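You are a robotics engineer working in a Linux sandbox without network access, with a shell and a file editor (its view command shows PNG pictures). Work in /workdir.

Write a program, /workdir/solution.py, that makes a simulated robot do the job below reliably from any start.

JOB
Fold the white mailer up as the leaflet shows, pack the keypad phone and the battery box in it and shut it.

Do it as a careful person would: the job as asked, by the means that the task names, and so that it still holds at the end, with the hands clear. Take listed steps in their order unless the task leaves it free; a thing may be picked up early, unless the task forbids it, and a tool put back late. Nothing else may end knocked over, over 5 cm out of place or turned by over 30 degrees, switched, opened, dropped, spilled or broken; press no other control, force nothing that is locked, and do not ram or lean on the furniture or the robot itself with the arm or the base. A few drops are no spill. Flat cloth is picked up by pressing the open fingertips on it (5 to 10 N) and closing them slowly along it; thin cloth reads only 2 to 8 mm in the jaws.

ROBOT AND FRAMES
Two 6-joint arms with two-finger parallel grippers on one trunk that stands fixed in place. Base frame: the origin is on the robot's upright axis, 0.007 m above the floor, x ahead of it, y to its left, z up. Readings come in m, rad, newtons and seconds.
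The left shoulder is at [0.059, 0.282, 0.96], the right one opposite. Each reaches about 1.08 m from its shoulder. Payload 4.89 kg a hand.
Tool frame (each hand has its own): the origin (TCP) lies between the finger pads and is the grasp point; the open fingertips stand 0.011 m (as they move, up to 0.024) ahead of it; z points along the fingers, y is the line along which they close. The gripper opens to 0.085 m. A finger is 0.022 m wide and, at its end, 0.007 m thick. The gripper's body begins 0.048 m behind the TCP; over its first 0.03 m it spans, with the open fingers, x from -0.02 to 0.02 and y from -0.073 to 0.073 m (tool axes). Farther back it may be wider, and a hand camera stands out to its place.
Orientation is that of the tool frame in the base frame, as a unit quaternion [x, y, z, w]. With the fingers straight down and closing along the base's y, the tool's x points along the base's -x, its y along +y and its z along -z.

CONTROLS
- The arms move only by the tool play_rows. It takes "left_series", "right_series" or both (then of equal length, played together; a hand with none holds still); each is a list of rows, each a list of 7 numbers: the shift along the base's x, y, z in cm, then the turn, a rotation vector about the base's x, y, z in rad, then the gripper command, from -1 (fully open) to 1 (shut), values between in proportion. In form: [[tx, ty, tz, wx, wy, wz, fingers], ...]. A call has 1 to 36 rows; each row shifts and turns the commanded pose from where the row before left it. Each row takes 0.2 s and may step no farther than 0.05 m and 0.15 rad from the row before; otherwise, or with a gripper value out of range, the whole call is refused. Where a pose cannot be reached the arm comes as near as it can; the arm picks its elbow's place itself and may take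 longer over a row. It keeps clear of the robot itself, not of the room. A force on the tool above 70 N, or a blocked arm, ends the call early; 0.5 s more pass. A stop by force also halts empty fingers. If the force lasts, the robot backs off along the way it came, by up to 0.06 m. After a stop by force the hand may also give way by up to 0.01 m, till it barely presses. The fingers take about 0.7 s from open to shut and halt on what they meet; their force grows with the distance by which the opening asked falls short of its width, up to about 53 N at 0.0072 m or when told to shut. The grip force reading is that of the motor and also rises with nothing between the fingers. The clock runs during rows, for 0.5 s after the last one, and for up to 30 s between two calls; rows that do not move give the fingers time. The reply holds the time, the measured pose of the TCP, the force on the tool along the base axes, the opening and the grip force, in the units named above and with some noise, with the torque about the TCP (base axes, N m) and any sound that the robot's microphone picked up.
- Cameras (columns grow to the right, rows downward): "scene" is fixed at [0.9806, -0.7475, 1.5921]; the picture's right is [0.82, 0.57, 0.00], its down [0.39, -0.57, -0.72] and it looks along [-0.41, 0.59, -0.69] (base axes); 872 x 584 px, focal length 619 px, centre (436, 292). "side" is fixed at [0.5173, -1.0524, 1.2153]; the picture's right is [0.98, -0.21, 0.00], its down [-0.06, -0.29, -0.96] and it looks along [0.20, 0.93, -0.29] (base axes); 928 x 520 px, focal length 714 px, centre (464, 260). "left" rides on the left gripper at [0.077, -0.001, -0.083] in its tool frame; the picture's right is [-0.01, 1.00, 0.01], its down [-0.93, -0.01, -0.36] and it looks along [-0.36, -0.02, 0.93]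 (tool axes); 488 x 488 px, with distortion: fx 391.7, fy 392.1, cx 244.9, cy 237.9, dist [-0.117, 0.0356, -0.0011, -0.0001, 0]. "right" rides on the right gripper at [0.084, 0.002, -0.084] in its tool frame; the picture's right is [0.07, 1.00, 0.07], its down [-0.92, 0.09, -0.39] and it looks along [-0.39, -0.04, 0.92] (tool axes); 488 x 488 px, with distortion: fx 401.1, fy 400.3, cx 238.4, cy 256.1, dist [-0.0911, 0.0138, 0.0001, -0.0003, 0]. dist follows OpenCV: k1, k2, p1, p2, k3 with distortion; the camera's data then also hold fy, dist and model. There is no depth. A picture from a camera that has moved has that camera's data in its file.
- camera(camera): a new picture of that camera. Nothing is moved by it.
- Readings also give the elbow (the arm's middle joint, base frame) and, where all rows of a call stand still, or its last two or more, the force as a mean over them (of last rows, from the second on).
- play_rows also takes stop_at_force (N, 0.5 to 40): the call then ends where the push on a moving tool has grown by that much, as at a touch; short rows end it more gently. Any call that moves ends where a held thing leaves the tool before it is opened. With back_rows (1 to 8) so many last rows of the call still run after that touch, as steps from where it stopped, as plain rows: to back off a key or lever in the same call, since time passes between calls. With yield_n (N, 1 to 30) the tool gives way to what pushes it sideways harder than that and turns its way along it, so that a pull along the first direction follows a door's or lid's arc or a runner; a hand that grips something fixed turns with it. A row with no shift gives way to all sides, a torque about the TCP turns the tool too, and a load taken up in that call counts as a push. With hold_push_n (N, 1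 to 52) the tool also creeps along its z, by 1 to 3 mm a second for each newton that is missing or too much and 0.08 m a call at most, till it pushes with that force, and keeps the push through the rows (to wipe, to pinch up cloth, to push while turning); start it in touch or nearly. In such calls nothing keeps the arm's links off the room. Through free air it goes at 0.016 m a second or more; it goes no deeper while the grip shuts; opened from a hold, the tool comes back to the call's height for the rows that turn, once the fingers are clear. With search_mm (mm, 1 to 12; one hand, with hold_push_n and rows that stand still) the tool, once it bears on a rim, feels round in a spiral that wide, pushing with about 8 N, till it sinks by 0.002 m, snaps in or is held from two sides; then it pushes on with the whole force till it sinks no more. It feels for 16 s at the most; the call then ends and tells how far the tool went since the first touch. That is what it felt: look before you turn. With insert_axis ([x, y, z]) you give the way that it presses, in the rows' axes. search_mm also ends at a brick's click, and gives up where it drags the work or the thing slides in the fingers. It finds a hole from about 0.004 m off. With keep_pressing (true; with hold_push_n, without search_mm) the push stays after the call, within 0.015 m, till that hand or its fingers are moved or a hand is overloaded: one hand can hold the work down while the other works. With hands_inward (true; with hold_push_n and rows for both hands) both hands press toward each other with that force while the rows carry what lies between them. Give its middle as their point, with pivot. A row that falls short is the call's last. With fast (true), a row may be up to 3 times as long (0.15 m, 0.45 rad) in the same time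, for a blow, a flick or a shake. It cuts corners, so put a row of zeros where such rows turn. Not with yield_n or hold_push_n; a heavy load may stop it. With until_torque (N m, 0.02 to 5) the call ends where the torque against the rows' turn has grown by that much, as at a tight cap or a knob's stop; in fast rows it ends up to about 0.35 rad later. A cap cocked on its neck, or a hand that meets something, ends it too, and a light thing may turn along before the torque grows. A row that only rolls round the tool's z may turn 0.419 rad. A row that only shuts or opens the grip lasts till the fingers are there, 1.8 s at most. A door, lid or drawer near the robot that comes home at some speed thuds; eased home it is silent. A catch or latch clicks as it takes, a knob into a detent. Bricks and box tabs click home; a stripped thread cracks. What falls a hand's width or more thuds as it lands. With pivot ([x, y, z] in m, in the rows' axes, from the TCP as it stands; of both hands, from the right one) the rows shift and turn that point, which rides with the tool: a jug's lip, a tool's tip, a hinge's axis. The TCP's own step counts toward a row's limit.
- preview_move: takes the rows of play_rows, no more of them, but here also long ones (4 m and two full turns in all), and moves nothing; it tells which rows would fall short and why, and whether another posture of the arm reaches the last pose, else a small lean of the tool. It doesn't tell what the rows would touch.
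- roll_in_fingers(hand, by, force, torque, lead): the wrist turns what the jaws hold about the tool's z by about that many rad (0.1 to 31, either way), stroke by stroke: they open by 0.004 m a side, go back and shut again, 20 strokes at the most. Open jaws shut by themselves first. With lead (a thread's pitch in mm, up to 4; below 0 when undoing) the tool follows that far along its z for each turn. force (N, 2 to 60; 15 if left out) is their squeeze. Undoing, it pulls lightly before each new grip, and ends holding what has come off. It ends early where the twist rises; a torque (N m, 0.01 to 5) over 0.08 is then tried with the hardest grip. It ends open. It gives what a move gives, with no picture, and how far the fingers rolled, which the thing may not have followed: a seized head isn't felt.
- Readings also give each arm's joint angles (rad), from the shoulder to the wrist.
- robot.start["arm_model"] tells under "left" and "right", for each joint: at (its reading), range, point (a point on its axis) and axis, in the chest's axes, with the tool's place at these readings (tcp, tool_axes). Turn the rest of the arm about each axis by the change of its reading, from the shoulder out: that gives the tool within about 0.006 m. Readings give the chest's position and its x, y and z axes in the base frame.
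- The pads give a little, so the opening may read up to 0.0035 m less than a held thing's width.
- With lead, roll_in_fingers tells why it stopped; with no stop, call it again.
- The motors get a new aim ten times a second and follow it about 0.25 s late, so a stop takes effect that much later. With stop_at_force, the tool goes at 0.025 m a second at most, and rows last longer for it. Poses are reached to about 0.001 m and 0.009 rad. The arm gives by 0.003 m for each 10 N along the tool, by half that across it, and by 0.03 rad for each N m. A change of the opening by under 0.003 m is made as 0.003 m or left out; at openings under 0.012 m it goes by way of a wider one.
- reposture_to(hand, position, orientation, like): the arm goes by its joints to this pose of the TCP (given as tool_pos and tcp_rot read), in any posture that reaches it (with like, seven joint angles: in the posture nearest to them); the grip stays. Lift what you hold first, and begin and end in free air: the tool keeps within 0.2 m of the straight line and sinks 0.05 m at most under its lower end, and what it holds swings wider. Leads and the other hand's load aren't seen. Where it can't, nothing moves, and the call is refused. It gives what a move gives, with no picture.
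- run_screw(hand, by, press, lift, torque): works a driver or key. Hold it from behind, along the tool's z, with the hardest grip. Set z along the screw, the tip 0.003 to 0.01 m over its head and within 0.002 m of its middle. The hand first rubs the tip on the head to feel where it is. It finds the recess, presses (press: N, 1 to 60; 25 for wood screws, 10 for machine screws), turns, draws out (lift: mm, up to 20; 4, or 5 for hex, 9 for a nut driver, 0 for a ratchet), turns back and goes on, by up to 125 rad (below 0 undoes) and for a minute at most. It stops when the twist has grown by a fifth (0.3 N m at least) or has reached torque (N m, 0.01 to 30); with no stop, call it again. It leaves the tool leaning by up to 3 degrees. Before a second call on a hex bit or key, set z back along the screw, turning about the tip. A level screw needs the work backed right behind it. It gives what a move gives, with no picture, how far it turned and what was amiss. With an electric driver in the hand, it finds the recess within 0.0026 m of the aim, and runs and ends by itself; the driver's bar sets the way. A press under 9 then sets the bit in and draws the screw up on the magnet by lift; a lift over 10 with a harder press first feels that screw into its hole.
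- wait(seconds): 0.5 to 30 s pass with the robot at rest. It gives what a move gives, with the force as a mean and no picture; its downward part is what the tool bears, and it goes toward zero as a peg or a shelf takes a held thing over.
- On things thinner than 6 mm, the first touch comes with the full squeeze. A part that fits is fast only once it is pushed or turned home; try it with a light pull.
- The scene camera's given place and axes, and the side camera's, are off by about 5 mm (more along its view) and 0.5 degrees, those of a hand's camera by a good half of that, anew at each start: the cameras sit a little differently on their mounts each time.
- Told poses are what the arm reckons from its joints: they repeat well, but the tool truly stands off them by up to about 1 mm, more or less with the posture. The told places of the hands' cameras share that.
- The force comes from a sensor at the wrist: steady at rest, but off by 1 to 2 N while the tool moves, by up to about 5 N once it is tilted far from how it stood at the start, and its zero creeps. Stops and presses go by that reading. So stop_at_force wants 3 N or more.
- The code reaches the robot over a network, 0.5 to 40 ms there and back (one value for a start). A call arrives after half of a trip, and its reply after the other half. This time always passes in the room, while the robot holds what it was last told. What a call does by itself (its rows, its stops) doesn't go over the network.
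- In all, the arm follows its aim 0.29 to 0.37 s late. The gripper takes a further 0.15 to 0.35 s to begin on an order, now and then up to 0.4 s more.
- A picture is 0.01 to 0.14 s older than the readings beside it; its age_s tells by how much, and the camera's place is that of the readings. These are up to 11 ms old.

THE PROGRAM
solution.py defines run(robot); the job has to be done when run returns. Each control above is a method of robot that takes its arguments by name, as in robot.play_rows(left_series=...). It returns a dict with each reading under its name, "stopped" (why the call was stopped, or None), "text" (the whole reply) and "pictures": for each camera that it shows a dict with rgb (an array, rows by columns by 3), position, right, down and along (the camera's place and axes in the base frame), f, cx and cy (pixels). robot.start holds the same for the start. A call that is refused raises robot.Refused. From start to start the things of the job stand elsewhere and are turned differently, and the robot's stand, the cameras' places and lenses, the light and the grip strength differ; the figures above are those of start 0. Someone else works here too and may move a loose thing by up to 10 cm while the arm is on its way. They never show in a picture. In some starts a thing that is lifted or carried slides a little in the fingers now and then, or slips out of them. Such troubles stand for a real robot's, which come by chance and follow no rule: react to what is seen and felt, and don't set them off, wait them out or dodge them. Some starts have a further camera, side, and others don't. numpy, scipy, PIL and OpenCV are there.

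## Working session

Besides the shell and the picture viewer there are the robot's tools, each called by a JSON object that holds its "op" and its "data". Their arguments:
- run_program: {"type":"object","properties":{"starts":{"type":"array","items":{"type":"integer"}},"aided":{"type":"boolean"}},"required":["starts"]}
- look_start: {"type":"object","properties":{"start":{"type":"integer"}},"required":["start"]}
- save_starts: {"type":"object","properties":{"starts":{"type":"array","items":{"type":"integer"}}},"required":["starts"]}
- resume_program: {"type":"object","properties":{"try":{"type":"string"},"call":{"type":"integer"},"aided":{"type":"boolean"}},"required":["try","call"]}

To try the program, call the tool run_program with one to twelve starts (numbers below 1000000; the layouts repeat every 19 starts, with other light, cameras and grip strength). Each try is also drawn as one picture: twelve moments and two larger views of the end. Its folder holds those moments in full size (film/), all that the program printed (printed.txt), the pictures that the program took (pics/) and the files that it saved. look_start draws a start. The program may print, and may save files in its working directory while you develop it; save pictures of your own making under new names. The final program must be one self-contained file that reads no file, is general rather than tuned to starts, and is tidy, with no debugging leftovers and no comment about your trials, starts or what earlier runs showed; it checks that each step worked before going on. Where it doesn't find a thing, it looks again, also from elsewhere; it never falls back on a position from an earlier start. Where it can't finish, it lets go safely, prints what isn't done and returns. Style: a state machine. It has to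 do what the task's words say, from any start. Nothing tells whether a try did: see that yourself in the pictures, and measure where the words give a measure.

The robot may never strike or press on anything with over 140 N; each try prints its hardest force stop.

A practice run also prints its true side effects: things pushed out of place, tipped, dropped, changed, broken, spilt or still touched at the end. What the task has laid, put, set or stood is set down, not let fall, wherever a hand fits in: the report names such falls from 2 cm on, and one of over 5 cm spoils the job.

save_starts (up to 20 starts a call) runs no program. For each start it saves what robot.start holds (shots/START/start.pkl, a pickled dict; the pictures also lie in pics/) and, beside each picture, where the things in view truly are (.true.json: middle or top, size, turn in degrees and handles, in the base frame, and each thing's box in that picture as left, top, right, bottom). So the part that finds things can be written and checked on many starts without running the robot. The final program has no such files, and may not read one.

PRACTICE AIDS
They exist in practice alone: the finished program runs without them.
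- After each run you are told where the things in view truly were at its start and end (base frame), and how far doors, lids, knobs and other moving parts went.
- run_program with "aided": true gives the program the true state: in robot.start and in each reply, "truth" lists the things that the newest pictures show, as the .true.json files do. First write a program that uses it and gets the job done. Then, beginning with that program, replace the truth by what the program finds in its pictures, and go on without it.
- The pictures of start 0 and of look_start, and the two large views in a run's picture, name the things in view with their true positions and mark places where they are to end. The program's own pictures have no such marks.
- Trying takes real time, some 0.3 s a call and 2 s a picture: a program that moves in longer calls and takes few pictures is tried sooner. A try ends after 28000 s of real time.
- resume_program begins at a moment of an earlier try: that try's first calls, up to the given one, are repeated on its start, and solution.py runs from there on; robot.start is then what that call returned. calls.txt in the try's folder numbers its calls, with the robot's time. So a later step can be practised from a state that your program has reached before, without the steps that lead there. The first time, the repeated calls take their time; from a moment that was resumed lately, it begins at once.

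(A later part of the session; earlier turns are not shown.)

{"op": "resume_program", "data": {"try": "027_start15", "call": 114, "aided": true}}

```text
start 15: the program ran to its end; ended at 314 s after 26 calls; force stops 1, the hardest at 76 N; side effects: mailer front is still touched; mailer right side is still touched; mailer right inner is still touched; mailer hangs over the edge; picture: runs/035_start15/film.png
truly, at the start (base frame, m): white mailer middle [0.719, 0.017, 0.75], turned 120.0 degrees; keypad phone middle [0.768, -0.261, 0.757], turned 57.0 degrees; white mailer inside top [0.715, 0.015, 0.751], turned 120.0 degrees; battery box middle [0.491, 0.265, 0.757], turned -75.0 degrees; white mailer right inner wall middle [0.625, 0.18, 0.75], turned to 0.0 degrees (shut 90.0, open 0.0); white mailer right wall top middle [0.641, 0.152, 0.75], turned to 0.0 degrees (shut 90.0, open 0.0); white mailer right outer wall middle [0.658, 0.124, 0.75], turned to -0.0 degrees (shut 90.0, open 0.0); white mailer right front ear middle [0.734, 0.157, 0.75], turned to -0.0 degrees (shut 90.0, open 0.0); white mailer right back ear middle [0.591, 0.075, 0.75], turned to 0.0 degrees (shut 90.0, open 0.0); white mailer tuck flap middle [0.507, -0.104, 0.75], turned to -0.0 degrees (shut 90.0, open 0.0); white mailer left lid wing middle [0.626, -0.155, 0.75], turned to 0.0 degrees (shut 90.0, open 0.0); white mailer lid middle [0.575, -0.065, 0.75], turned to -0.0 degrees (shut 90.0, open 0.0); white mailer right lid wing middle [0.523, 0.025, 0.75], turned to 0.0 degrees (shut 90.0, open 0.0); white mailer left back ear middle [0.704, -0.122, 0.75], turned to 0.0 degrees (shut 90.0, open 0.0); white mailer back wall middle [0.646, -0.024, 0.75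], turned to -0.0 degrees (shut 90.0, open 0.0); white mailer front wall middle [0.791, 0.058, 0.75], turned to 0.0 degrees (shut 90.0, open 0.0)
truly, at the end (base frame, m): white mailer middle [0.492, -0.094, 0.75], turned -59.0 degrees; keypad phone middle [0.768, -0.261, 0.757], turned 57.0 degrees; white mailer inside top [0.495, -0.092, 0.752], turned -59.0 degrees; battery box middle [0.491, 0.265, 0.757], turned -75.0 degrees; white mailer right wall top middle [0.539, -0.172, 0.809], turned to 91.3 degrees (shut 90.0, open 0.0); white mailer right inner wall middle [0.532, -0.162, 0.781], turned to 71.7 degrees (shut 90.0, open 0.0); white mailer right outer wall middle [0.54, -0.175, 0.78], turned to 89.0 degrees (shut 90.0, open 0.0); white mailer right front ear middle [0.512, -0.187, 0.778], turned to 89.4 degrees (shut 90.0, open 0.0); white mailer right back ear middle [0.565, -0.155, 0.779], turned to 89.4 degrees (shut 90.0, open 0.0); white mailer left front ear middle [0.419, -0.033, 0.778], turned to 89.5 degrees (shut 90.0, open 0.0); white mailer front wall middle [0.446, -0.122, 0.779], turned to 90.1 degrees (shut 90.0, open 0.0); white mailer left wall top middle [0.445, -0.017, 0.809], turned to 92.0 degrees (shut 90.0, open 0.0); white mailer left inner wall middle [0.447, -0.02, 0.78], turned to 87.3 degrees (shut 90.0, open 0.0); white mailer left outer wall middle [0.444, -0.014, 0.78], turned to 89.5 degrees (shut 90.0, open 0.0); white mailer left back ear middle [0.472, -0.001, 0.779], turned to 89.5 degrees (shut 90.0, open 0.0); white mailer right lid wing middle [0.61, -0.144, 0.858], turned to 0.2 degrees (shut 90.0, open 0.0)
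truly, parts that move: white mailer right inner wall turns from 90 (shut) to 0 (open) degrees: 0 at the start, 0 to 71.7 on the way, 71.7 at the end; white mailer right wall top turns from 90 (shut) to 0 (open) degrees: 0 at the start, -0.4 to 97.7 on the way, 91.3 at the end; white mailer right outer wall turns from 90 (shut) to 0 (open) degrees: -0 at the start, -0 to 90.5 on the way, 89 at the end; white mailer right front ear turns from 90 (shut) to 0 (open) degrees: -0 at the start, -0 to 94.4 on the way, 89.4 at the end; white mailer right back ear turns from 90 (shut) to 0 (open) degrees: 0 at the start, 0 to 92.4 on the way, 89.4 at the end; white mailer tuck flap turns from 90 (shut) to 0 (open) degrees: -0 at the start, -0 to 0.5 on the way, 0.5 at the end; white mailer left lid wing turns from 90 (shut) to 0 (open) degrees: 0 at the start, 0 to 4.6 on the way, 1.4 at the end; white mailer lid turns from 90 (shut) to 0 (open) degrees: -0 at the start, -41 to 3.5 on the way, -19.8 at the end
```

```bash
cd /workdir && ./lg
```

```text
/workdir/runs/035_start15 s133_roll_side
begin 16:03:15
== roll_side
#115 t243 let_go R(36,-8,14) e(0,1,0) F(-1,0,-1) box(0,0,2 0/0) F=80 B=77 L=1 lfe=94 rfe=94 lbe=92 rbe=92
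#116 t245 grip_front R(45,-59,75) e(0,1,0) F(-1,0,1) w32
#117 t248 grip_front R(45,-54,29) e(0,0,-1) F(0,0,-1) w3 box(0,0,2 0/0) F=90
#118 t250 roll_side L(-174,95,122) e(1,0,0) F(-3,-2,0)
#119 t254 roll_side L(-112,52,122) e(0,0,0) F(-2,-1,1) box(0,0,3 1/1) F=91 B=92 L=4 lw=5
#120 t256 roll_side L(-189,94,122) e(1,-1,0) F(-3,-2,0) box(0,0,2 0/0) F=90 B=84 L=1 lw=1
#121 t258 roll_side L(-204,-84,-20) e(0,-1,0) F(-2,-1,-3)
#122 t264 roll_side L(-48,10,77) e(0,0,0) F(-2,-1,0) box(1,1,2 0/0) B=82 lo=90 lt=68 li=13
#123 t266 roll_side L(-73,11,73) e(0,-1,0) F(-1,-1,0) w56 box(0,0,2 0/0) lo=85 lt=79 li=10
#124 t270 press_on L(-89,12,27) e(1,0,4) F(-2,0,8) w9 box(2,1,2 0/0) B=83 lfe=90 lbe=90 lo=90 lt=71 li=109
#125 t273 press_on L(-89,11,9) e(1,-1,19) F(-12,0,46) w10 box(2,1,3 0/0) B=88 lt=90 li=90 heard: click, click
#126 t275 press_on lF(-10,0,45) R(45,-54,30) e(0,0,0) F(0,-1,1) w30 box(2,1,2 0/0) lt=92 li=89
#127 t276 press_on lF(-10,0,45) R(44,-54,80) e(-1,0,0) F(0,1,0) w30
#128 t279 roll_side lF(-10,0,45) R(19,-13,140) e(-1,0,0) F(-2,0,2) lt=93 li=88
#129 t284 roll_side lF(-9,0,45) R(19,110,120) e(-1,-1,1) F(-1,-2,3) box(2,0,2 0/0) B=85 L=-41
#130 t287 roll_side lF(-9,1,44) R(229,-60,151) e(-1,0,1) F(-1,1,1) B=87 L=-20
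#131 t288 press_on L(-90,11,11) e(0,-1,0) F(-2,-1,-2) w10 box(0,0,3 0/0)
#132 t290 press_on L(-90,12,12) e(0,0,1) F(-2,-1,-3) w30 box(1,1,2 0/0) lt=92
#133 t292 press_on L(-90,12,81) e(0,0,0) F(-2,-1,-2) w30
== roll_side
#134 t295 grip_front L(-45,-60,75) e(0,0,0) F(-1,-1,0) w30
#135 t298 grip_front L(-45,-54,30) e(0,0,0) F(0,-1,0) w3 box(0,0,2 0/0)
#136 t301 roll_side R(203,-82,-20) e(0,1,0) F(-2,0,4)
#137 t306 roll_side R(48,10,77) e(0,0,1) F(-1,1,5) ro=90 rt=68 ri=13
#138 t309 roll_side R(74,12,72) e(0,0,0) F(-2,0,5) w56 box(0,0,2 0/0) ro=84 rt=81 ri=10
#139 t312 press_on R(86,12,30) e(-4,0,7) F(-13,2,22) w22 box(1,0,2 0/0) B=88 rfe=89 rbe=89 ro=89 rt=98 ri=63
#140 t314 press_on R(87,13,30) e(0,0,0) F(1,0,6) w20 box(2,1,2 0/0) rt=91 ri=72 stops so far: 1, the hardest at 76 N stopped in row 7 (right hand): the force on the tool passed its limit at 76 N (the readings are from after the stop); the commanded pose is now the measured one
press_on:853 < roll_side:1041 < advance:876 < run:1143 Trouble('a hand did not get through: stopped in row 7 (right hand): the force on the tool passed its limit at 76 N (the readings are from after the stop); the commanded pose is now the measured one')
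real 146 16:05:40
```

```bash
cd /workdir && wc -l src/*.py && cat src/a_core.py src/b_model.py
```

```text
  228 src/a_core.py
  112 src/b_model.py
  160 src/c_vision.py
  109 src/d_table.py
   92 src/e_plan.py
  162 src/f_job.py
  203 src/g_steps.py
   78 src/z_dev.py
 1144 total
"""Fold a roll-end mailer, pack a phone and a battery box in it, and shut it.

Lengths are in millimetres and angles in degrees; only Rig speaks the robot's units.
"""
import cv2
import numpy as np
from scipy import ndimage, sparse
from scipy.spatial.transform import Rotation

HANDS = ("left", "right")
HAND_OF_SIDE = {-1: "left", 1: "right"}
RIGHT, BACK, LEFT, FRONT = 0.0, 90.0, 180.0, -90.0


class Trouble(Exception):
    """A step cannot be carried out."""


def sin(a):
    return np.sin(np.radians(a))


def cos(a):
    return np.cos(np.radians(a))


def bearing(v):
    return np.degrees(np.arctan2(v[1], v[0]))


def unit(a):
    return np.array([cos(a), sin(a)])


def wrap(a, period=360.0):
    return (a + period / 2) % period - period / 2


def turn_z(a):
    return np.array([[cos(a), -sin(a), 0.0], [sin(a), cos(a), 0.0], [0.0, 0.0, 1.0]])


# ---------------------------------------------------------------- poses
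# A pose is [x, y, z, heading, lean x, lean y, opening]: the point between the fingertips,
# the side on which the hand's camera stands, and the way the hand leans from upright.

class Frame:
    """A level frame on the table."""

    def __init__(self, x, y, z, yaw):
        self.origin = np.array([x, y, z], float)
        self.yaw = float(yaw)
        self.axes = turn_z(yaw)

    def to_base(self, points):
        return np.asarray(points, float) @ self.axes.T + self.origin

    def to_local(self, points):
        return (np.asarray(points, float) - self.origin) @ self.axes

    def pose(self, tip, heading, lean=(0, 0), opening=0):
        return np.r_[self.to_base(tip), heading + self.yaw, self.axes[:2, :2] @ lean, opening]


def tip_ahead(opening):
    return np.interp(opening, [0, 20, 40, 60, 85], [24, 23.8, 22.3, 18.8, 11])


def tool_of(pose):
    """The TCP's place and the tool's rotation at a pose."""
    swing = Rotation.from_rotvec([-pose[5], pose[4], 0], degrees=True)
    rot = swing * Rotation.from_euler("xz", [180, pose[3]], degrees=True)
    return pose[:3] - rot.apply([0, 0, tip_ahead(pose[6])]), rot


def pose_of(tcp, rot, opening):
    up = rot.apply([0, 0, -1])
    lean = unit(bearing(up)) * np.degrees(np.arctan2(np.hypot(*up[:2]), up[2]))
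    swing = Rotation.from_rotvec([-lean[1], lean[0], 0], degrees=True)
    heading = bearing((swing.inv() * rot).apply([1, 0, 0]))
    return np.r_[tcp - up * tip_ahead(opening), heading, lean, opening]


def shifted(pose, by=(0, 0, 0), back=0.0, z=None, opening=None):
    """A pose moved in the base frame, drawn back along the fingers, or given a new height or opening."""
    pose = pose.copy()
    pose[:3] += np.asarray(by) + tool_of(pose)[1].apply([0, 0, -back])
    if z is not None:
        pose[2] = z
    if opening is not None:
        pose[6] = opening
    return pose


def sole(pose):
    """How far the lowest point of the fingertips lies below the point between them."""
    x, y, z = np.abs(tool_of(pose)[1].as_matrix()[2])
    return 8 * x + (pose[6] / 2 + 5) * y + 3 * (np.hypot(x, z) - z)


# ---------------------------------------------------------------- robot

class Rig:
    """Moves the hands through poses and takes pictures."""

    ROW_TIME, ROWS_PER_CALL, ROW_SHIFT, ROW_TURN = 0.2, 36, 48.0, 0.145

    def __init__(self, robot):
        self.robot = robot
        self.reading = robot.start
        self.aim = {}
        self.mounts = {name: np.zeros(6) for name in robot.start["pictures"]}
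        chest = np.array(robot.start["chest position"])
        self.arm_base = {hand: 1000 * (chest + robot.start["arm_model"][hand]["point"][0])[:2]
                         for hand in HANDS}
        self.shoulder_height = 1000 * chest[2]
        for hand in HANDS:
            self.resync(hand, self.opening(hand))

    def opening(self, hand):
        return 1000 * self.reading[hand + "_width"]

    def force(self, hand):
        return np.array(self.reading[hand + "_wrist_force"])

    def pose(self, hand, opening=None):
        """The measured pose of a hand."""
        return self.unwound(hand, pose_of(1000 * np.array(self.reading[hand + "_tool_pos"]),
                                          Rotation.from_quat(self.reading[hand + "_tcp_rot"]),
                                          self.opening(hand) if opening is None else opening))

    def resync(self, hand, opening):
        self.aim[hand] = self.pose(hand, opening)

    def easy_heading(self, hand, point):
        """The heading that leaves the wrist in the middle of its range."""
        out = point[:2] - self.arm_base[hand]
        offset = np.degrees(np.arcsin(min(1.0, 133 / np.hypot(*out))))
        return bearing(out) + 180 + (offset if hand == "left" else -offset)

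    def unwound(self, hand, pose):
        easy = self.easy_heading(hand, pose)
        return np.r_[pose[:3], easy + wrap(pose[3] - easy), pose[4:]]

    def stretch(self, hand, pose):
        """The share of its full length that the arm needs for a pose."""
        tcp, rot = tool_of(pose)
        up = rot.apply([0, 0, -1])
        wrist = tcp + 242 * up
        out = unit(self.easy_heading(hand, wrist) - 180)
        pitch = bearing([up[2], up[:2] @ out])
        return np.hypot((wrist[:2] - self.arm_base[hand]) @ out - 100 * cos(pitch),
                        wrist[2] - self.shoulder_height + 100 * sin(pitch)) / 817

    def within_reach(self, hand, pose):
        """The pose, leant toward the arm's base or away from it as far as is needed to reach it."""
        pose = pose.copy()
        for _ in range(90):
            stretch = self.stretch(hand, pose)
            if 0.225 < stretch < 0.965:
                break
            pose[4:6] += 0.5 * np.sign(stretch - 0.5) * unit(self.easy_heading(hand, pose))
        return pose

    def track(self, hand, poses, speed):
        """One pose for each row of the way from the present aim through the given poses."""
        track = [self.aim[hand]]
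        for goal in poses:
            start, goal = track[-1], self.unwound(hand, self.within_reach(hand, goal))
            count = max(1, int(np.ceil(np.linalg.norm(goal[:3] - start[:3]) / (speed * self.ROW_TIME))))
            while True:
                leg = np.linspace(start, goal, count + 1)
                rows = np.array(self.rows(leg))
                excess = max(10 * np.linalg.norm(rows[:, :3], axis=1).max() / self.ROW_SHIFT,
                             np.linalg.norm(rows[:, 3:6], axis=1).max() / self.ROW_TURN)
                if excess <= 1:
                    break
                count = int(np.ceil(count * excess))
            track += list(leg[1:])
        return track

    @staticmethod
    def rows(track):
        tools = [tool_of(pose) for pose in track]
        return [np.r_[(p1 - p0) / 10, (r1 * r0.inv()).as_rotvec(), np.clip(1 - pose[6] / 42.5, -1, 1)].tolist()
                for (p0, r0), (p1, r1), pose in zip(tools, tools[1:], track[1:])]

    @staticmethod
    def nearest_on(track, pose):
        fine = np.vstack([np.linspace(a, b, 30) for a, b in zip(track, track[1:])])
        return fine[np.linalg.norm(fine[:, :6] - pose[:6], axis=1).argmin()]

    def trim(self, hand):
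        """In free air, let the reckoned aim drift toward where the hand is measured to be."""
        self.aim[hand] = 0.85 * self.aim[hand] + 0.15 * self.pose(hand, self.aim[hand][6])

    def move(self, hand, *poses, **options):
        return self.move_hands({hand: poses}, **options)

    def move_hands(self, ways, speed=240.0, still=0, **options):
        """Play the hands' ways together; True if they were followed to the end."""
        tracks = {hand: self.track(hand, poses, speed) for hand, poses in ways.items()}
        length = max(map(len, tracks.values())) + still
        for track in tracks.values():
            track += [track[-1]] * (length - len(track))
        for first in range(0, length - 1, self.ROWS_PER_CALL):
            parts = {hand: track[first:first + self.ROWS_PER_CALL + 1] for hand, track in tracks.items()}
            series = {hand + "_series": self.rows(part) for hand, part in parts.items()}
            self.reading = self.robot.play_rows(**series, **options)
            cut_short = self.reading["stopped"] or "out of reach" in self.reading["text"]
            for hand, part in parts.items():
                self.aim[hand] = part[-1]
                if "on the row's line" in self.reading["text"]:
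                    self.aim[hand] = self.nearest_on(part, self.pose(hand, part[-1][6]))
                elif cut_short:
                    self.resync(hand, part[-1][6])
            if cut_short:
                for hand in set(HANDS) - set(ways):
                    if self.reading["stopped"]:
                        self.resync(hand, self.aim[hand][6])
                return False
        return True

    def wait(self, seconds):
        self.reading = self.robot.wait(seconds=seconds)

    def look(self, camera):
        return View(camera, self.robot.camera(camera=camera)["pictures"][camera], self.mounts[camera])


# ---------------------------------------------------------------- the mailer
# Its frame: the origin under the middle of the floor panel, y toward the lid, z up.

CARD = 3.0
WALL_Y, WALL_H, EAR_X, EAR_L = 54.0, 59.0, 90.0, 50.0
SIDE_X, TOP_W, INNER_H = 93.3, 6.7, 57.5
LID_L, WING_X, WING_L, FLAP_L = 104.6, 82.0, 50.5, 53.4
SIDE_END = SIDE_X + WALL_H + TOP_W + INNER_H
FLAP_END = WALL_Y + WALL_H + LID_L + FLAP_L


class Panel:
    """A panel of the flat blank: where it hinges on its parent, and its runs of cut edge."""

    def __init__(self, parent, hinge, cuts):
        self.parent = parent
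        self.hinge = np.r_[hinge, CARD / 2]
        self.axis = np.array([hinge[1], -hinge[0], 0]) / max(np.hypot(*hinge), 1)
        self.outline = np.vstack(cuts).astype(float)
        sense = np.sign(cv2.contourArea(self.outline.astype(np.float32), True))
        points, tangents = [], []
        for cut in cuts:
            for a, b in zip(np.array(cut, float), np.array(cut[1:], float)):
                count = int(round(np.hypot(*(b - a)) / 4))
                points += [a + (b - a) * (k + 0.5) / count for k in range(count)]
                tangents += [sense * unit(bearing(b - a))] * count
        self.points = np.reshape(points, (-1, 2))
        self.tangents = np.reshape(tangents, (-1, 2))
        self.corner = self.outline.min(0) - 2
        self.mask = np.zeros((np.ptp(self.outline, axis=0)[::-1] + 5).astype(int), np.uint8)
        cv2.fillPoly(self.mask, [np.round(self.outline - self.corner).astype(np.int32)], 1)

    def covers(self, points):
        cells = np.clip(np.round(points - self.corner), 0, np.array(self.mask.shape[::-1]) - 1).astype(int)
        return self.mask[cells[:, 1], cells[:, 0]] > 0


def cut_blank():
    def mirrored(run, sx, sy=1):
        return [(sx * x, sy * y) for x, y in run]

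    def both_halves(run):
        return run + mirrored(run, -1)[::-1]

    notch = [(11 * cos(a), 11 * sin(a) - 113) for a in (0, 25, 50, 77)]
    flap_corner = [(56 + 22 * cos(a), 249 + 22 * sin(a)) for a in (0, 22, 45, 68, 90)]
    wing = [(83, 116), (90, 117), (100, 122), (110, 129), (120, 140), (127, 151), (132.5, 160), (132.5, 194),
            (83, 212)]
    panels = {
        "floor": Panel(None, (0, 0), [[p] for p in both_halves([(SIDE_X, -WALL_Y), (SIDE_X, WALL_Y)])]),
        "front": Panel("floor", (0, -WALL_Y), [[(90, -54)], both_halves([(90, -113)] + notch), [(-90, -54)]]),
        "back": Panel("floor", (0, WALL_Y), [[p] for p in both_halves([(90, 54), (90, 113)])]),
        "lid": Panel("back", (0, 113), [[p] for p in both_halves([(82.5, 113), (82.5, 217.6)])]),
        "flap": Panel("lid", (0, 217.6), [both_halves([(78, 217.6)] + flap_corner)]),
    }
    ear = [(90, 57), (136, 57), (140, 61), (140, 96), (115, 109.5), (90, 111.3)]
    for side in (-1, 1):
        for wall, sy in (("front", -1), ("back", 1)):
            run = mirrored(ear, side, sy)
            panels[wall + " ear", side] = Panel(wall, (side * EAR_X, 0), [run[:1], run[1:]])
        outer = [[(SIDE_X, -55.5)], [(140, -55.5), (152.3, -55.5)], [(152.3, 55.5), (140, 55.5)], [(SIDE_X, 55.5)]]
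        top = [[(152.3, -51.5), (159, -51.5)], [(159, 51.5), (152.3, 51.5)]]
        inner = [[(159, -51.5), (SIDE_END, -48.7), (SIDE_END, -41)], [(SIDE_END, -16), (SIDE_END, 16)],
                 [(SIDE_END, 41), (SIDE_END, 48.7), (159, 51.5)]]
        panels["outer", side] = Panel("floor", (side * SIDE_X, 0), [mirrored(r, side) for r in outer])
        panels["top", side] = Panel(("outer", side), (side * 152.3, 0), [mirrored(r, side) for r in top])
        panels["inner", side] = Panel(("top", side), (side * 159, 0), [mirrored(r, side) for r in inner])
        panels["wing", side] = Panel("lid", (side * WING_X, 0), [mirrored(wing, side)])
    return panels


PANELS = cut_blank()
RIM = np.vstack([panel.points for panel in PANELS.values()])
RIM_TANGENTS = np.vstack([panel.tangents for panel in PANELS.values()])
RIM_PANELS = [name for name, panel in PANELS.items() for _ in panel.points]


def fold_panels(frame, folds):
    """For each panel, the rotation and shift that take its flat coordinates to the base frame."""
    placed = {None: (frame.axes, frame.origin)}
    for name, panel in PANELS.items():
        rot, shift = placed[panel.parent]
        bend = cv2.Rodrigues(panel.axis * np.radians(folds.get(name, 0.0)))[0]
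        placed[name] = rot @ bend, shift + rot @ (panel.hinge - bend @ panel.hinge)
    return placed


def rim_seen_from(eye, frame, folds):
    """Points on the rims of the faces turned to the eye, and tangents that keep the card on their left."""
    placed = fold_panels(frame, folds)
    points, tangents = [], []
    for name, panel in PANELS.items():
        rot, shift = placed[name]
        inside = (eye - shift) @ rot[:, 2] > CARD / 2
        points.append(panel.points @ rot[:, :2].T + shift + inside * CARD * rot[:, 2])
        tangents.append(panel.tangents @ rot[:, :2].T * (1 if inside else -1))
    return np.vstack(points), np.vstack(tangents)


def in_sight(eye, points, frame, folds):
    """Which points no panel hides from the eye."""
    placed = fold_panels(frame, folds)
    clear = np.ones(len(points), bool)
    for name, panel in PANELS.items():
        rot, shift = placed[name]
        local, local_eye = (points - shift) @ rot, (eye - shift) @ rot
        share = (CARD / 2 - local[:, 2]) / (local_eye[2] - local[:, 2] + 1e-9)
        hits = local + share[:, None] * (local_eye - local)
        clear &= ~((share > 0) & (share < 1) & panel.covers(hits[:, :2]))
    return clear
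```

```bash
cd /workdir && cat src/f_job.py src/g_steps.py src/z_dev.py
```

```text
# ---------------------------------------------------------------- skills

class Bench:
    """What is known of the work, and the moves that several steps share."""

    def __init__(self, robot):
        self.rig = Rig(robot)
        self.box = None
        self.table = None
        self.folds = dict.fromkeys(PANELS, 0.0)
        self.items = {}

    @property
    def fixed_cameras(self):
        return [camera for camera in self.rig.mounts if camera not in HANDS]

    def go(self, hand, *poses, **options):
        self.go_both({hand: poses}, **options)

    def go_both(self, ways, **options):
        if not self.rig.move_hands(ways, **options):
            raise Trouble("a hand did not get through: " + str(self.rig.reading["stopped"] or "out of reach"))
        for hand in ways:
            if self.rig.aim[hand][2] > self.box.origin[2] + 68 and np.linalg.norm(self.rig.force(hand)) < 2.5:
                self.rig.trim(hand)

    def way_to(self, hand, pose, clearance):
        """Up to a height over the table, across, and down to the pose."""
        aim, level = self.rig.aim[hand], self.box.origin[2] + clearance
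        return [shifted(aim, z=max(aim[2], level)), shifted(pose, z=max(pose[2], level)), pose]

    def rest_pose(self, hand):
        """Drawn back in front of its shoulder."""
        return np.r_[self.rig.arm_base[hand] + (290, 0), self.rig.shoulder_height + 100, 180, 0, 0, 0]

    def viewpoint(self, hand, target, distance, turn=0.0, lean=0.0):
        """A pose from which the hand's camera looks at the target."""
        heading = self.rig.easy_heading(hand, target) + turn
        pose = np.r_[target, heading, lean * unit(heading), 0]
        for _ in range(40):
            pose[:3] = target + tool_of(pose)[1].apply([0.3 * distance - 80, 0, 107 - 0.95 * distance])
            if self.rig.stretch(hand, pose) < 0.95:
                break
            pose[4:6] += unit(heading - turn)
        return pose

    def feel_top(self, hand, pose):
        """Lower the fingertips from a pose until they touch; the height of what they met."""
        if self.rig.move(hand, shifted(pose, (0, 0, -35)), speed=12, stop_at_force=4):
            raise Trouble("the fingers did not find the table")
        return self.rig.pose(hand, pose[6])[2] - sole(pose)

    def observe(self, *free, hands=()):
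        """Look at the mailer, and bring its place and the named folds up to date."""
        views = [self.rig.look(camera) for camera in (*self.fixed_cameras, *hands)]
        self.box, self.folds, support = fit_mailer(views, self.box, self.folds, free)
        return support

    def aside(self, side):
        """Where a hand waits beside the mailer."""
        hand = HAND_OF_SIDE[side]
        return self.rig.within_reach(hand, self.box.pose((side * 230, -60, 150), FRONT + side * 45, (side * 10, 0)))

    def hold(self, side, x, y, lean=22, force=30, turn=0, clearance=90):
        """Press the mailer onto the table with one hand's shut fingertips."""
        hand = HAND_OF_SIDE[side]
        pose = self.rig.within_reach(hand, self.box.pose((side * x, y, CARD), FRONT + side * turn, (side * lean, 0)))
        pose[2] += sole(pose)
        self.go(hand, *self.way_to(hand, shifted(pose, (0, 0, 35)), clearance), still=2)
        unloaded = self.rig.force(hand)
        self.go(hand, shifted(pose, (0, 0, -force / 2.1)), speed=40, still=2)
        self.go(hand, shifted(self.rig.aim[hand], (0.28, 0.28, 0) * (self.rig.force(hand) - unloaded)))

    def pushing(self, out, across, hinge, angle, radius, lean=0.0, side_lean=0.0):
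        """The pose in which the shut fingertips' corner lies against the outside of a panel folded to an angle.

        Flat, the panel runs from its hinge (distance, height) in the direction out.
        """
        corner = hinge + radius * unit(angle) + (CARD / 2 + 3) * unit(angle - 90)
        reach, height = corner - 3 * unit(90 - lean) + 8 * unit(-lean)
        sideways = np.abs(unit(out + 90))
        return self.box.pose((*(reach * unit(out) + across * sideways), height), FRONT if out == BACK else out,
                             lean * unit(out) + side_lean * sideways)

    def let_go(self, side):
        hand = HAND_OF_SIDE[side]
        self.go(hand, shifted(self.rig.aim[hand], (0, 0, 22)), speed=50)

    def nearer_side(self, point):
        return min((-1, 1), key=lambda side: np.linalg.norm(point[:2] - self.rig.arm_base[HAND_OF_SIDE[side]]))

    def under_flap(self, side, angle):
        """Fingertips hooked under the side of the tuck flap, with lid and back wall raised to an angle."""
        y, z = (WALL_Y, 6) + 185 * unit(angle) + np.interp(angle, [0, 90, 130], [0, 12, 6]) * unit(angle - 90)
        x, lean = np.interp(angle, [70, 120], [62, 20]), np.interp(angle, [70, 120], [40, 15])
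        return self.box.pose((side * x, y, z), FRONT, (side * lean, np.interp(angle, [50, 80, 120], [0, 10, 0])))

    def behind_ear(self, wall, side, angle):
        """The pose in which the shut fingertips touch the foot of an ear that is folded to an angle."""
        if wall == "front":
            end, radius = -1, 36
            lean = np.interp(angle, [0, 60, 110, 160], [10, 25, 25, 15]), np.interp(angle, [0, 160], [-14, 8])
        else:
            end, radius = 1, np.interp(angle, [20, 90], [42, 36])
            lean = np.interp(angle, [20, 110, 160], [42, 28, 15]), np.interp(angle, [0, 90, 160], [0, -10, -16])
        normal = unit(angle - 90)
        x, y = (EAR_X, -WALL_Y) + radius * unit(angle) + (4.5 + np.abs(normal) @ (5, 8)) * normal
        pose = self.box.pose((side * x, -end * y, CARD + 3), FRONT, (side * lean[0], lean[1]))
        return shifted(pose, (0, 0, sole(pose)))

    def behind_side(self, side, angle):
        """Shut fingertips against the far end of a side's panels, which rise to 90 degrees and then bend over."""
        lean = np.interp(angle, [15, 50, 110, 170], [0, 20, 15, 5])
        if angle <= 90:
            point = (SIDE_X, CARD / 2) + 111 * unit(angle)
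        else:
            point = (SIDE_X, CARD / 2 + WALL_H) + np.interp(angle, [90, 170], [52, 48]) * unit(angle)
        x, z = point + np.interp(angle, [0, 60, 90, 135, 170], [18, 13, 10, 8, 7]) * unit(angle - 90)
        y = np.interp(angle, [14, 35, 90], [-48, -38, 10])
        return self.box.pose((side * x, y, z), FRONT, (side * lean, np.interp(angle, [30, 80], [-40, -35])))

    def astride_side(self, side, angle, slack):
        """One finger outside a side's outer wall, the other on its inner wall, which hangs in by an angle."""
        lean = np.interp(angle, [-10, 10, 60, 85], [4, 8, 8, 0])
        inner = (SIDE_X - TOP_W, CARD / 2 + WALL_H) - 42 * unit(angle) + CARD / 2 * unit(angle + 90)
        opening = (SIDE_X + CARD / 2 + slack - inner[0]) / cos(lean)
        x, z = inner + opening / 2 * unit(-lean)
        return self.box.pose((side * x, 12, z + 5), FRONT, (side * lean, -35), opening)

    def grip_front(self, side):
        """Take the front wall by its upper edge and keep it upright."""
        hand = HAND_OF_SIDE[side]

        def at(y, z, opening):
            return self.box.pose((side * 45, y, z), FRONT + side * 90, (side * 12, 0), opening)

        self.go(hand, *self.way_to(hand, at(-WALL_Y - 6, 75, 32), 80), still=1)
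        self.go(hand, at(-WALL_Y - 4, 30, 32), at(-WALL_Y, 30, 14), at(-WALL_Y, 30, 0), speed=80, still=3)

    def press_on(self, hand, *poses, **options):
        """Follow poses along which card may slip between the fingers, which the robot takes for a loss."""
        poses = list(poses)
        for _ in range(6):
            if self.rig.move(hand, *poses, **options):
                return
            if "left the tool" not in str(self.rig.reading["stopped"]):
                break
            passed = np.argmin([np.linalg.norm(pose[:3] - self.rig.aim[hand][:3]) for pose in poses])
            poses = poses[min(passed + 1, len(poses) - 1):]
        raise Trouble("a hand did not get through: " + str(self.rig.reading["stopped"] or "out of reach"))

    def release(self, side, opening=30, lift=50):
        """Open the fingers that grip a wall, and draw them off it."""
        hand = HAND_OF_SIDE[side]
        self.press_on(hand, shifted(self.rig.aim[hand], opening=opening), still=2)
        self.press_on(hand, shifted(self.rig.aim[hand], (0, 0, lift)), speed=120)

    def before_lid(self, side, angle):
        """Shut fingertips against the inside of the lid, which leans back from upright by an angle."""
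        return self.pushing(FRONT, side * 20, (-WALL_Y - 2, WALL_H + CARD / 2), 90 + angle, 88, 20 - 0.4 * angle, side * 8)


# ---------------------------------------------------------------- the job

class Job(Bench):
    """The state machine: each state is a method that returns the name of the next."""

    def __init__(self, robot):
        super().__init__(robot)
        self.state = "survey"

    def advance(self):
        self.state = getattr(self, self.state)()

    def survey(self):
        rig = self.rig
        heights = rig.shoulder_height - np.arange(120, 340, 50)
        self.box, support = max((find_blank(rig.look(camera), heights) for camera in self.fixed_cameras),
                                key=lambda found: found[1])
        middle = self.box.to_base((0, WALL_Y, 0))
        views = []
        for hand, other in (HANDS, HANDS[::-1]):
            self.go_both({hand: [self.viewpoint(hand, middle, 520, lean=12)], other: [self.rest_pose(other)]}, still=1)
            views.append(rig.look(hand))
        self.go(HANDS[1], self.rest_pose(HANDS[1]))
        views += map(rig.look, self.fixed_cameras)
        self.box, _, support = fit_mailer(views, self.box, {}, reaches=(25, 16, 8, 4, 2), height=True,
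                                          mounts=[view.mount for view in views])
        self.table = Table(views, self.box)
        for name in ITEM_LENGTHS:
            for view in views:
                self.items[name] = self.items.get(name) or find_item(
                    view, name, self.box.origin[2], lambda p: self.table.edge.to_local(p)[1] > 0 and self.table.room_at(p) > 0)
        print(support, self.table.clarity, {n: i and i.frame.origin for n, i in self.items.items()})
        return "slide_blank"

    def slide_blank(self):
        rig = self.rig
        for cage, frames in plan_slide(self.box, self.table, [i for i in self.items.values() if i], rig.arm_base):
            def caging(side, frame, slack, lift):
                hand = HAND_OF_SIDE[side]
                pose = rig.within_reach(hand, frame.pose((*(side * cage * (CAGE_CORNER + slack)), 0), headings[side]))
                return shifted(pose, z=tops[side] + sole(pose) + lift)

            def twist(side, heading):
                spots = [frame.pose((*(side * cage * CAGE_CORNER), 0), heading) for frame in frames]
                return max(abs(wrap(spot[3] - rig.easy_heading(HAND_OF_SIDE[side], spot))) for spot in spots)

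            def both(way, **options):
                self.go_both({hand: way(side) for side, hand in HAND_OF_SIDE.items()}, **options)

            headings = {side: min((FRONT, BACK), key=lambda heading: twist(side, heading)) for side in (-1, 1)}
            tops = dict.fromkeys((-1, 1), self.box.origin[2])
            loose, tight = (7, 14), (-0.9, -0.4)
            both(lambda side: self.way_to(HAND_OF_SIDE[side], caging(side, self.box, loose, 12), 70))
            for side, hand in HAND_OF_SIDE.items():
                tops[side] = self.feel_top(hand, rig.aim[hand])
            both(lambda side: [caging(side, self.box, slack, -0.5) for slack in (loose, tight)], speed=25)
            both(lambda side: [caging(side, frame, tight, -0.3) for frame in frames], speed=110)
            both(lambda side: [caging(side, frames[-1], (5, 5), lift) for lift in (0, 70)])
            self.box = frames[-1]
            print(self.observe())
        return "measure"

    def measure(self):
        rig = self.rig
        middle = self.box.to_base((0, 30, 0))
        views = []
        for hand, other in (HANDS, HANDS[::-1]):
            self.go(other, self.rest_pose(other))
            for turn, distance, lean in ((-75, 300, 0), (75, 300, 0), (0, 400, 20)):
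                self.go(hand, self.viewpoint(hand, middle, distance, turn, lean), still=1)
                views.append(rig.look(hand))
        self.go(HANDS[1], self.rest_pose(HANDS[1]))
        views += map(rig.look, self.fixed_cameras)
        probe = rig.within_reach("left", self.box.pose((-40, 15, 15), FRONT))
        self.go("left", *self.way_to("left", probe, 90))
        self.box.origin[2] = self.feel_top("left", probe) - CARD
        self.go("left", probe)
        self.box, _, support = fit_mailer(views, self.box, {}, reaches=(10, 6, 3, 2, 2), mounts=list(rig.mounts.values()))
        self.table = Table(views, self.box)
        print(support, self.box.origin, self.box.yaw, self.table.edge.to_local(self.box.to_base([(-200, 0, 0), (200, 0, 0)])))
        return "raise_back"

    def fold_front(self):
        side = -self.lid_side
        hand = HAND_OF_SIDE[side]
        way = [self.pushing(FRONT, side * 45, (WALL_Y, CARD / 2), a, 50, np.interp(a, [30, 130], [35, 10]), side * 8)
               for a in np.linspace(-26, 148, 15)]
        self.go(hand, *self.way_to(hand, shifted(way[0], self.box.axes @ (0, -32, 0)), 90))
        self.go(hand, *way, speed=60)
        self.rig.wait(6)
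        self.go(hand, *way[-2:6:-1], speed=110)
        self.go(hand, *self.way_to(hand, self.aside(side), 120))
        self.folds["front"] = 85
        print(self.observe("front"), self.folds["front"])
        return "fold_back"

    def raise_back(self):
        side = self.lid_side = self.nearer_side(self.box.to_base((0, FLAP_END, 0)))
        hand = HAND_OF_SIDE[side]
        self.hold(-side, 30, 86, lean=15, turn=70)
        way = [self.pushing(FRONT, side * 30, (-WALL_Y, CARD / 2), a, 157, 35, side * 8) for a in np.linspace(-8, 70, 12)]
        self.go(hand, *self.way_to(hand, shifted(way[0], self.box.axes @ (0, -32, 0)), 90))
        self.go(hand, *way, speed=100, still=10)
        self.go(hand, *way[-2:4:-1], shifted(way[5], self.box.axes @ (0, -25, 0)), speed=100)
        self.let_go(-side)
        self.go(HAND_OF_SIDE[-side], *self.way_to(HAND_OF_SIDE[-side], self.aside(-side), 130))
        self.hold(side, 40, 18, clearance=130)
        self.folds.update(back=33)
        print(self.observe("back", "lid"), self.folds["back"], self.folds["lid"])
        return "fold_front"

    def fold_back(self):
        side = self.lid_side
        hand = HAND_OF_SIDE[side]
        self.hold(-side, 175, 10)
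        self.let_go(side)

        def at(a, r):
            return self.pushing(BACK, -side * 10, (WALL_Y, CARD / 2), a, r, 0, side * 8)

        rising = [self.under_flap(side, a) for a in range(20, 131, 10)]
        self.go(hand, *self.way_to(hand, self.aside(side), 120))
        self.go(hand, shifted(rising[0], self.box.axes @ (side * 110, 0, 0)), rising[0])
        self.go(hand, *rising, speed=150)
        self.go(hand, at(138, 150), at(141, 100), at(144, 52), at(148, 50), speed=110)
        self.rig.wait(6)
        self.go(hand, at(140, 52), at(135, 170), *rising[:3:-1], speed=170)
        self.go(hand, shifted(self.rig.aim[hand], self.box.axes @ (side * 130, 0, 0)), self.aside(side))
        self.folds.update(back=83)
        print(self.observe("front", "back", "lid"), [self.folds[k] for k in ("front", "back", "lid")])
        self.side = -side
        return "fold_ears"

    def fold_ears(self):
        side = self.side
        hand = HAND_OF_SIDE[side]
        self.hold(-side, 38, -6, turn=90)
        self.let_go(side)
        self.go(hand, *self.way_to(hand, self.aside(side), 100))
        print(self.observe("front", "back"))
        for wall in ("back", "front"):
            way = [self.behind_ear(wall, side, a) for a in range(-15, 166, 15)]
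            self.go(hand, *self.way_to(hand, shifted(way[0], self.box.axes @ (side * 40, 0, 3)), 75))
            self.go(hand, *way, speed=70)
            self.rig.wait(4)
            self.go(hand, *way[-2:4:-1], speed=100)
            self.go(hand, shifted(way[5], self.box.axes @ (side * 60, 0, 30)))
            self.folds[wall + " ear", side] = 90
        self.go(hand, self.aside(side))
        if self.folds["front ear", -side] < 45:
            self.side = -side
            return "fold_ears"
        return "roll_side"

    def roll_side(self):
        rig, side = self.rig, self.side
        hand, helper = HAND_OF_SIDE[side], HAND_OF_SIDE[-side]
        first = self.folds["inner", -side] < 45
        if first:
            self.let_go(-side)
        self.grip_front(-side)
        if first:
            def by_wing(x, y):
                return self.box.pose((side * x, y, 122), FRONT, (side * 40, 0))

            self.go(hand, by_wing(175, 95))
            self.go(hand, by_wing(112, 95), by_wing(112, 52), speed=90, still=6)
            self.go(hand, by_wing(112, 95), by_wing(190, 95), speed=140)
        way = [self.behind_side(side, angle) for angle in range(-2, 171, 9)]
        self.go(hand, *self.way_to(hand, shifted(way[0], self.box.axes @ (0, -35, 0)), 75))
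        self.go(hand, *way, speed=100)
        self.go(hand, self.astride_side(side, -10, 6), speed=25, still=2)
        way = [self.astride_side(side, angle, 4 * (angle < 20)) for angle in (10, 30, 50, 65, 75, 83, 90)]
        pinch = shifted(way[-1], opening=6)
        self.press_on(hand, *way[:-1], pinch, speed=30, still=2)
        self.press_on(hand, shifted(pinch, z=self.box.origin[2] - 10), speed=20, still=2)
        self.folds.update({(panel, side): 90.0 for panel in ("outer", "top", "inner")}, front=89, back=88)
        if first:
            self.release(-side)
            way = [self.before_lid(-side, angle) for angle in range(-12, 49, 12)]
            self.go(helper, shifted(way[0], self.box.axes @ (0, -40, 0)), still=2)
            self.go(helper, *way, speed=90, still=10)
            self.go(helper, *way[::-1], self.aside(-side), speed=160)
            self.folds["lid"] = -20
        self.press_on(hand, shifted(pinch, z=self.box.origin[2] + 11), speed=60)
        self.release(side, lift=70)
        if first:
            self.side = -side
            return "roll_side"
        self.go(hand, self.aside(side))
        return "slide_box"

    def slide_box(self):
        hand = HAND_OF_SIDE[-self.side]
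        shift = self.box.axes @ (0, 70, 0)
        self.go(hand, shifted(self.rig.aim[hand], shift), speed=80)
        self.box.origin += shift
        self.release(-self.side)
        self.go(hand, self.aside(-self.side))
        print(self.observe("front", "back", "lid"), self.folds["lid"])
        return "pack"
import sys, pickle, time
np.set_printoptions(suppress=True, precision=1, linewidth=200)
SHORT={'front wall':'F','back wall':'B','lid':'L','tuck flap':'T','left front ear':'lfe','right front ear':'rfe','left back ear':'lbe','right back ear':'rbe','left outer wall':'lo','right outer wall':'ro','left wall top':'lt','right wall top':'rt','left inner wall':'li','right inner wall':'ri','left lid wing':'lw','right lid wing':'rw'}
class Spy:
    def __init__(s,robot):
        s.r=robot; s.start=robot.start; s.Refused=robot.Refused; s.n=0; s.T={}; s.fresh={}; s.take(robot.start); s.frame=None; s.job=None; s.shown={}
    def take(s,r):
        s.fresh={t['name']:t for t in r.get('truth',[])}; s.T.update(s.fresh)
    def __getattr__(s,name):
        def call(**kw):
            r=getattr(s.r,name)(**kw); s.n+=1; s.take(r)
            if name=='camera' and getattr(s.job,'box',None):
                j=s.job; c=kw['camera']
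                pickle.dump(dict(camera=c,picture=r['pictures'][c],mount=j.rig.mounts[c].copy(),truth=dict(s.T),box=(*j.box.origin,j.box.yaw),folds=dict(j.folds),state=j.state,aim=dict(j.rig.aim)),open(f'v{s.n:03d}_{c}.pk','wb'))
            return r
        return call
    def true_frame(s,z=None):
        m=s.T['white mailer']; return Frame(*(1000*np.array(m['centre'][:2])),1000*m['foot_top_z'][0] if z is None else z,m['yaw'])
    def angle(s,k): return s.T['white mailer '+[a for a,b in SHORT.items() if b==k][0]]['now']
    def log(s,rig,hands,tag):
        r=rig.reading; fr=getattr(s.job,'box',None) or s.frame or Frame(0,0,0,0); out=f"#{s.n} t{r['t']:.0f} {tag}"
        f3=lambda v,d=1:','.join(f'{x:.{d}f}' for x in v)
        for h in HANDS:
            F=rig.force(h)@fr.axes
            if h in hands:
                p=rig.pose(h,rig.aim[h][6]); out+=f" {h[0].upper()}({f3(fr.to_local(p[:3]),0)}) e({f3((p-rig.aim[h])[:3]@fr.axes,0)}) F({f3(F,0)})"+(f" w{rig.opening(h):.0f}" if rig.opening(h)>1 else '')
            elif np.linalg.norm(F)>4: out+=f" {h[0]}F({f3(F,0)})"
        if 'white mailer' in s.fresh:
            m=s.T['white mailer']; b=f"box({f3(fr.to_local(1000*np.array(m['centre'])),0)} {wrap(m['yaw']-fr.yaw):.0f}/{m['tilt']})"
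            if s.shown.get('box')!=b: out+=' '+b
            s.shown['box']=b
        for k,v in SHORT.items():
            t=s.fresh.get('white mailer '+k)
            if t and abs(t['now']-s.shown.get(v,0))>0.5: out+=f" {v}={t['now']:.0f}"; s.shown[v]=t['now']
        extra=[('touch' if 'as much as was asked' in l else l[:160]) for l in r['text'].split('\n') if not l.startswith(('left_','right_','chest','t:','left joints allow','right joints allow'))]
        print(out.replace('-0,','0,').replace('-0)','0)'),*extra)
def spy_on():
    move=Rig.move_hands; wait=Rig.wait
    def caller():
        f=sys._getframe(2)
        while f.f_code.co_name in('move','move_hands','go','go_both','both'): f=f.f_back
        return f.f_code.co_name
    def move_hands(rig,ways,**kw):
        ok=move(rig,ways,**kw)
        if not globals().get('QUIET'): rig.robot.log(rig,ways,caller())
        return ok
    def wait2(rig,t):
        wait(rig,t); rig.robot.log(rig,(),'wait')
    Rig.move_hands=move_hands; Rig.wait=wait2
def load_job(spy):
    if 'load' in CONF:
        import glob
        t,n=CONF['load'].split(':'); d=Unpick(open(glob.glob(f'/workdir/runs/{t}/s{int(n):03d}_*.pkl')[-1],'rb')).load()
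        job=Job.__new__(Job); job.__dict__=d; job.rig.robot=spy; spy.n=int(n)
    else: job=Job(spy)
    spy.job=job; return job
class Pick(pickle.Pickler):
    def persistent_id(s,o): return o.__name__ if isinstance(o,type) and o.__name__ in('Rig','Frame','View','Chart','Table','Item') else None
class Unpick(pickle.Unpickler):
    def persistent_load(s,n): return globals()[n]
def save_job(spy,job):
    job.rig.robot=None
    with open(f's{spy.n:03d}_{job.state}.pkl','wb') as f: Pick(f).dump(job.__dict__)
    job.rig.robot=spy
def run(robot):
    sys.stdout=open('log.txt','w',buffering=1); t0=time.time(); print('begin',time.strftime('%X'))
    spy=Spy(robot); spy_on()
    try:
        if 'exp' in CONF:
            exec(open('/workdir/'+CONF['exp']).read(),globals()); experiment(spy)
        else:
            job=load_job(spy)
            if 'state' in CONF: job.state=CONF['state']
            while job.state and job.state!=CONF.get('until'):
                print('==',job.state); job.advance(); save_job(spy,job)
    except Exception:
        import traceback; print(' < '.join(f'{f.name}:{f.lineno}' for f in traceback.extract_tb(sys.exc_info()[2])[::-1]),repr(sys.exc_info()[1])[:300])
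    print('real',round(time.time()-t0),time.strftime('%X'))
```

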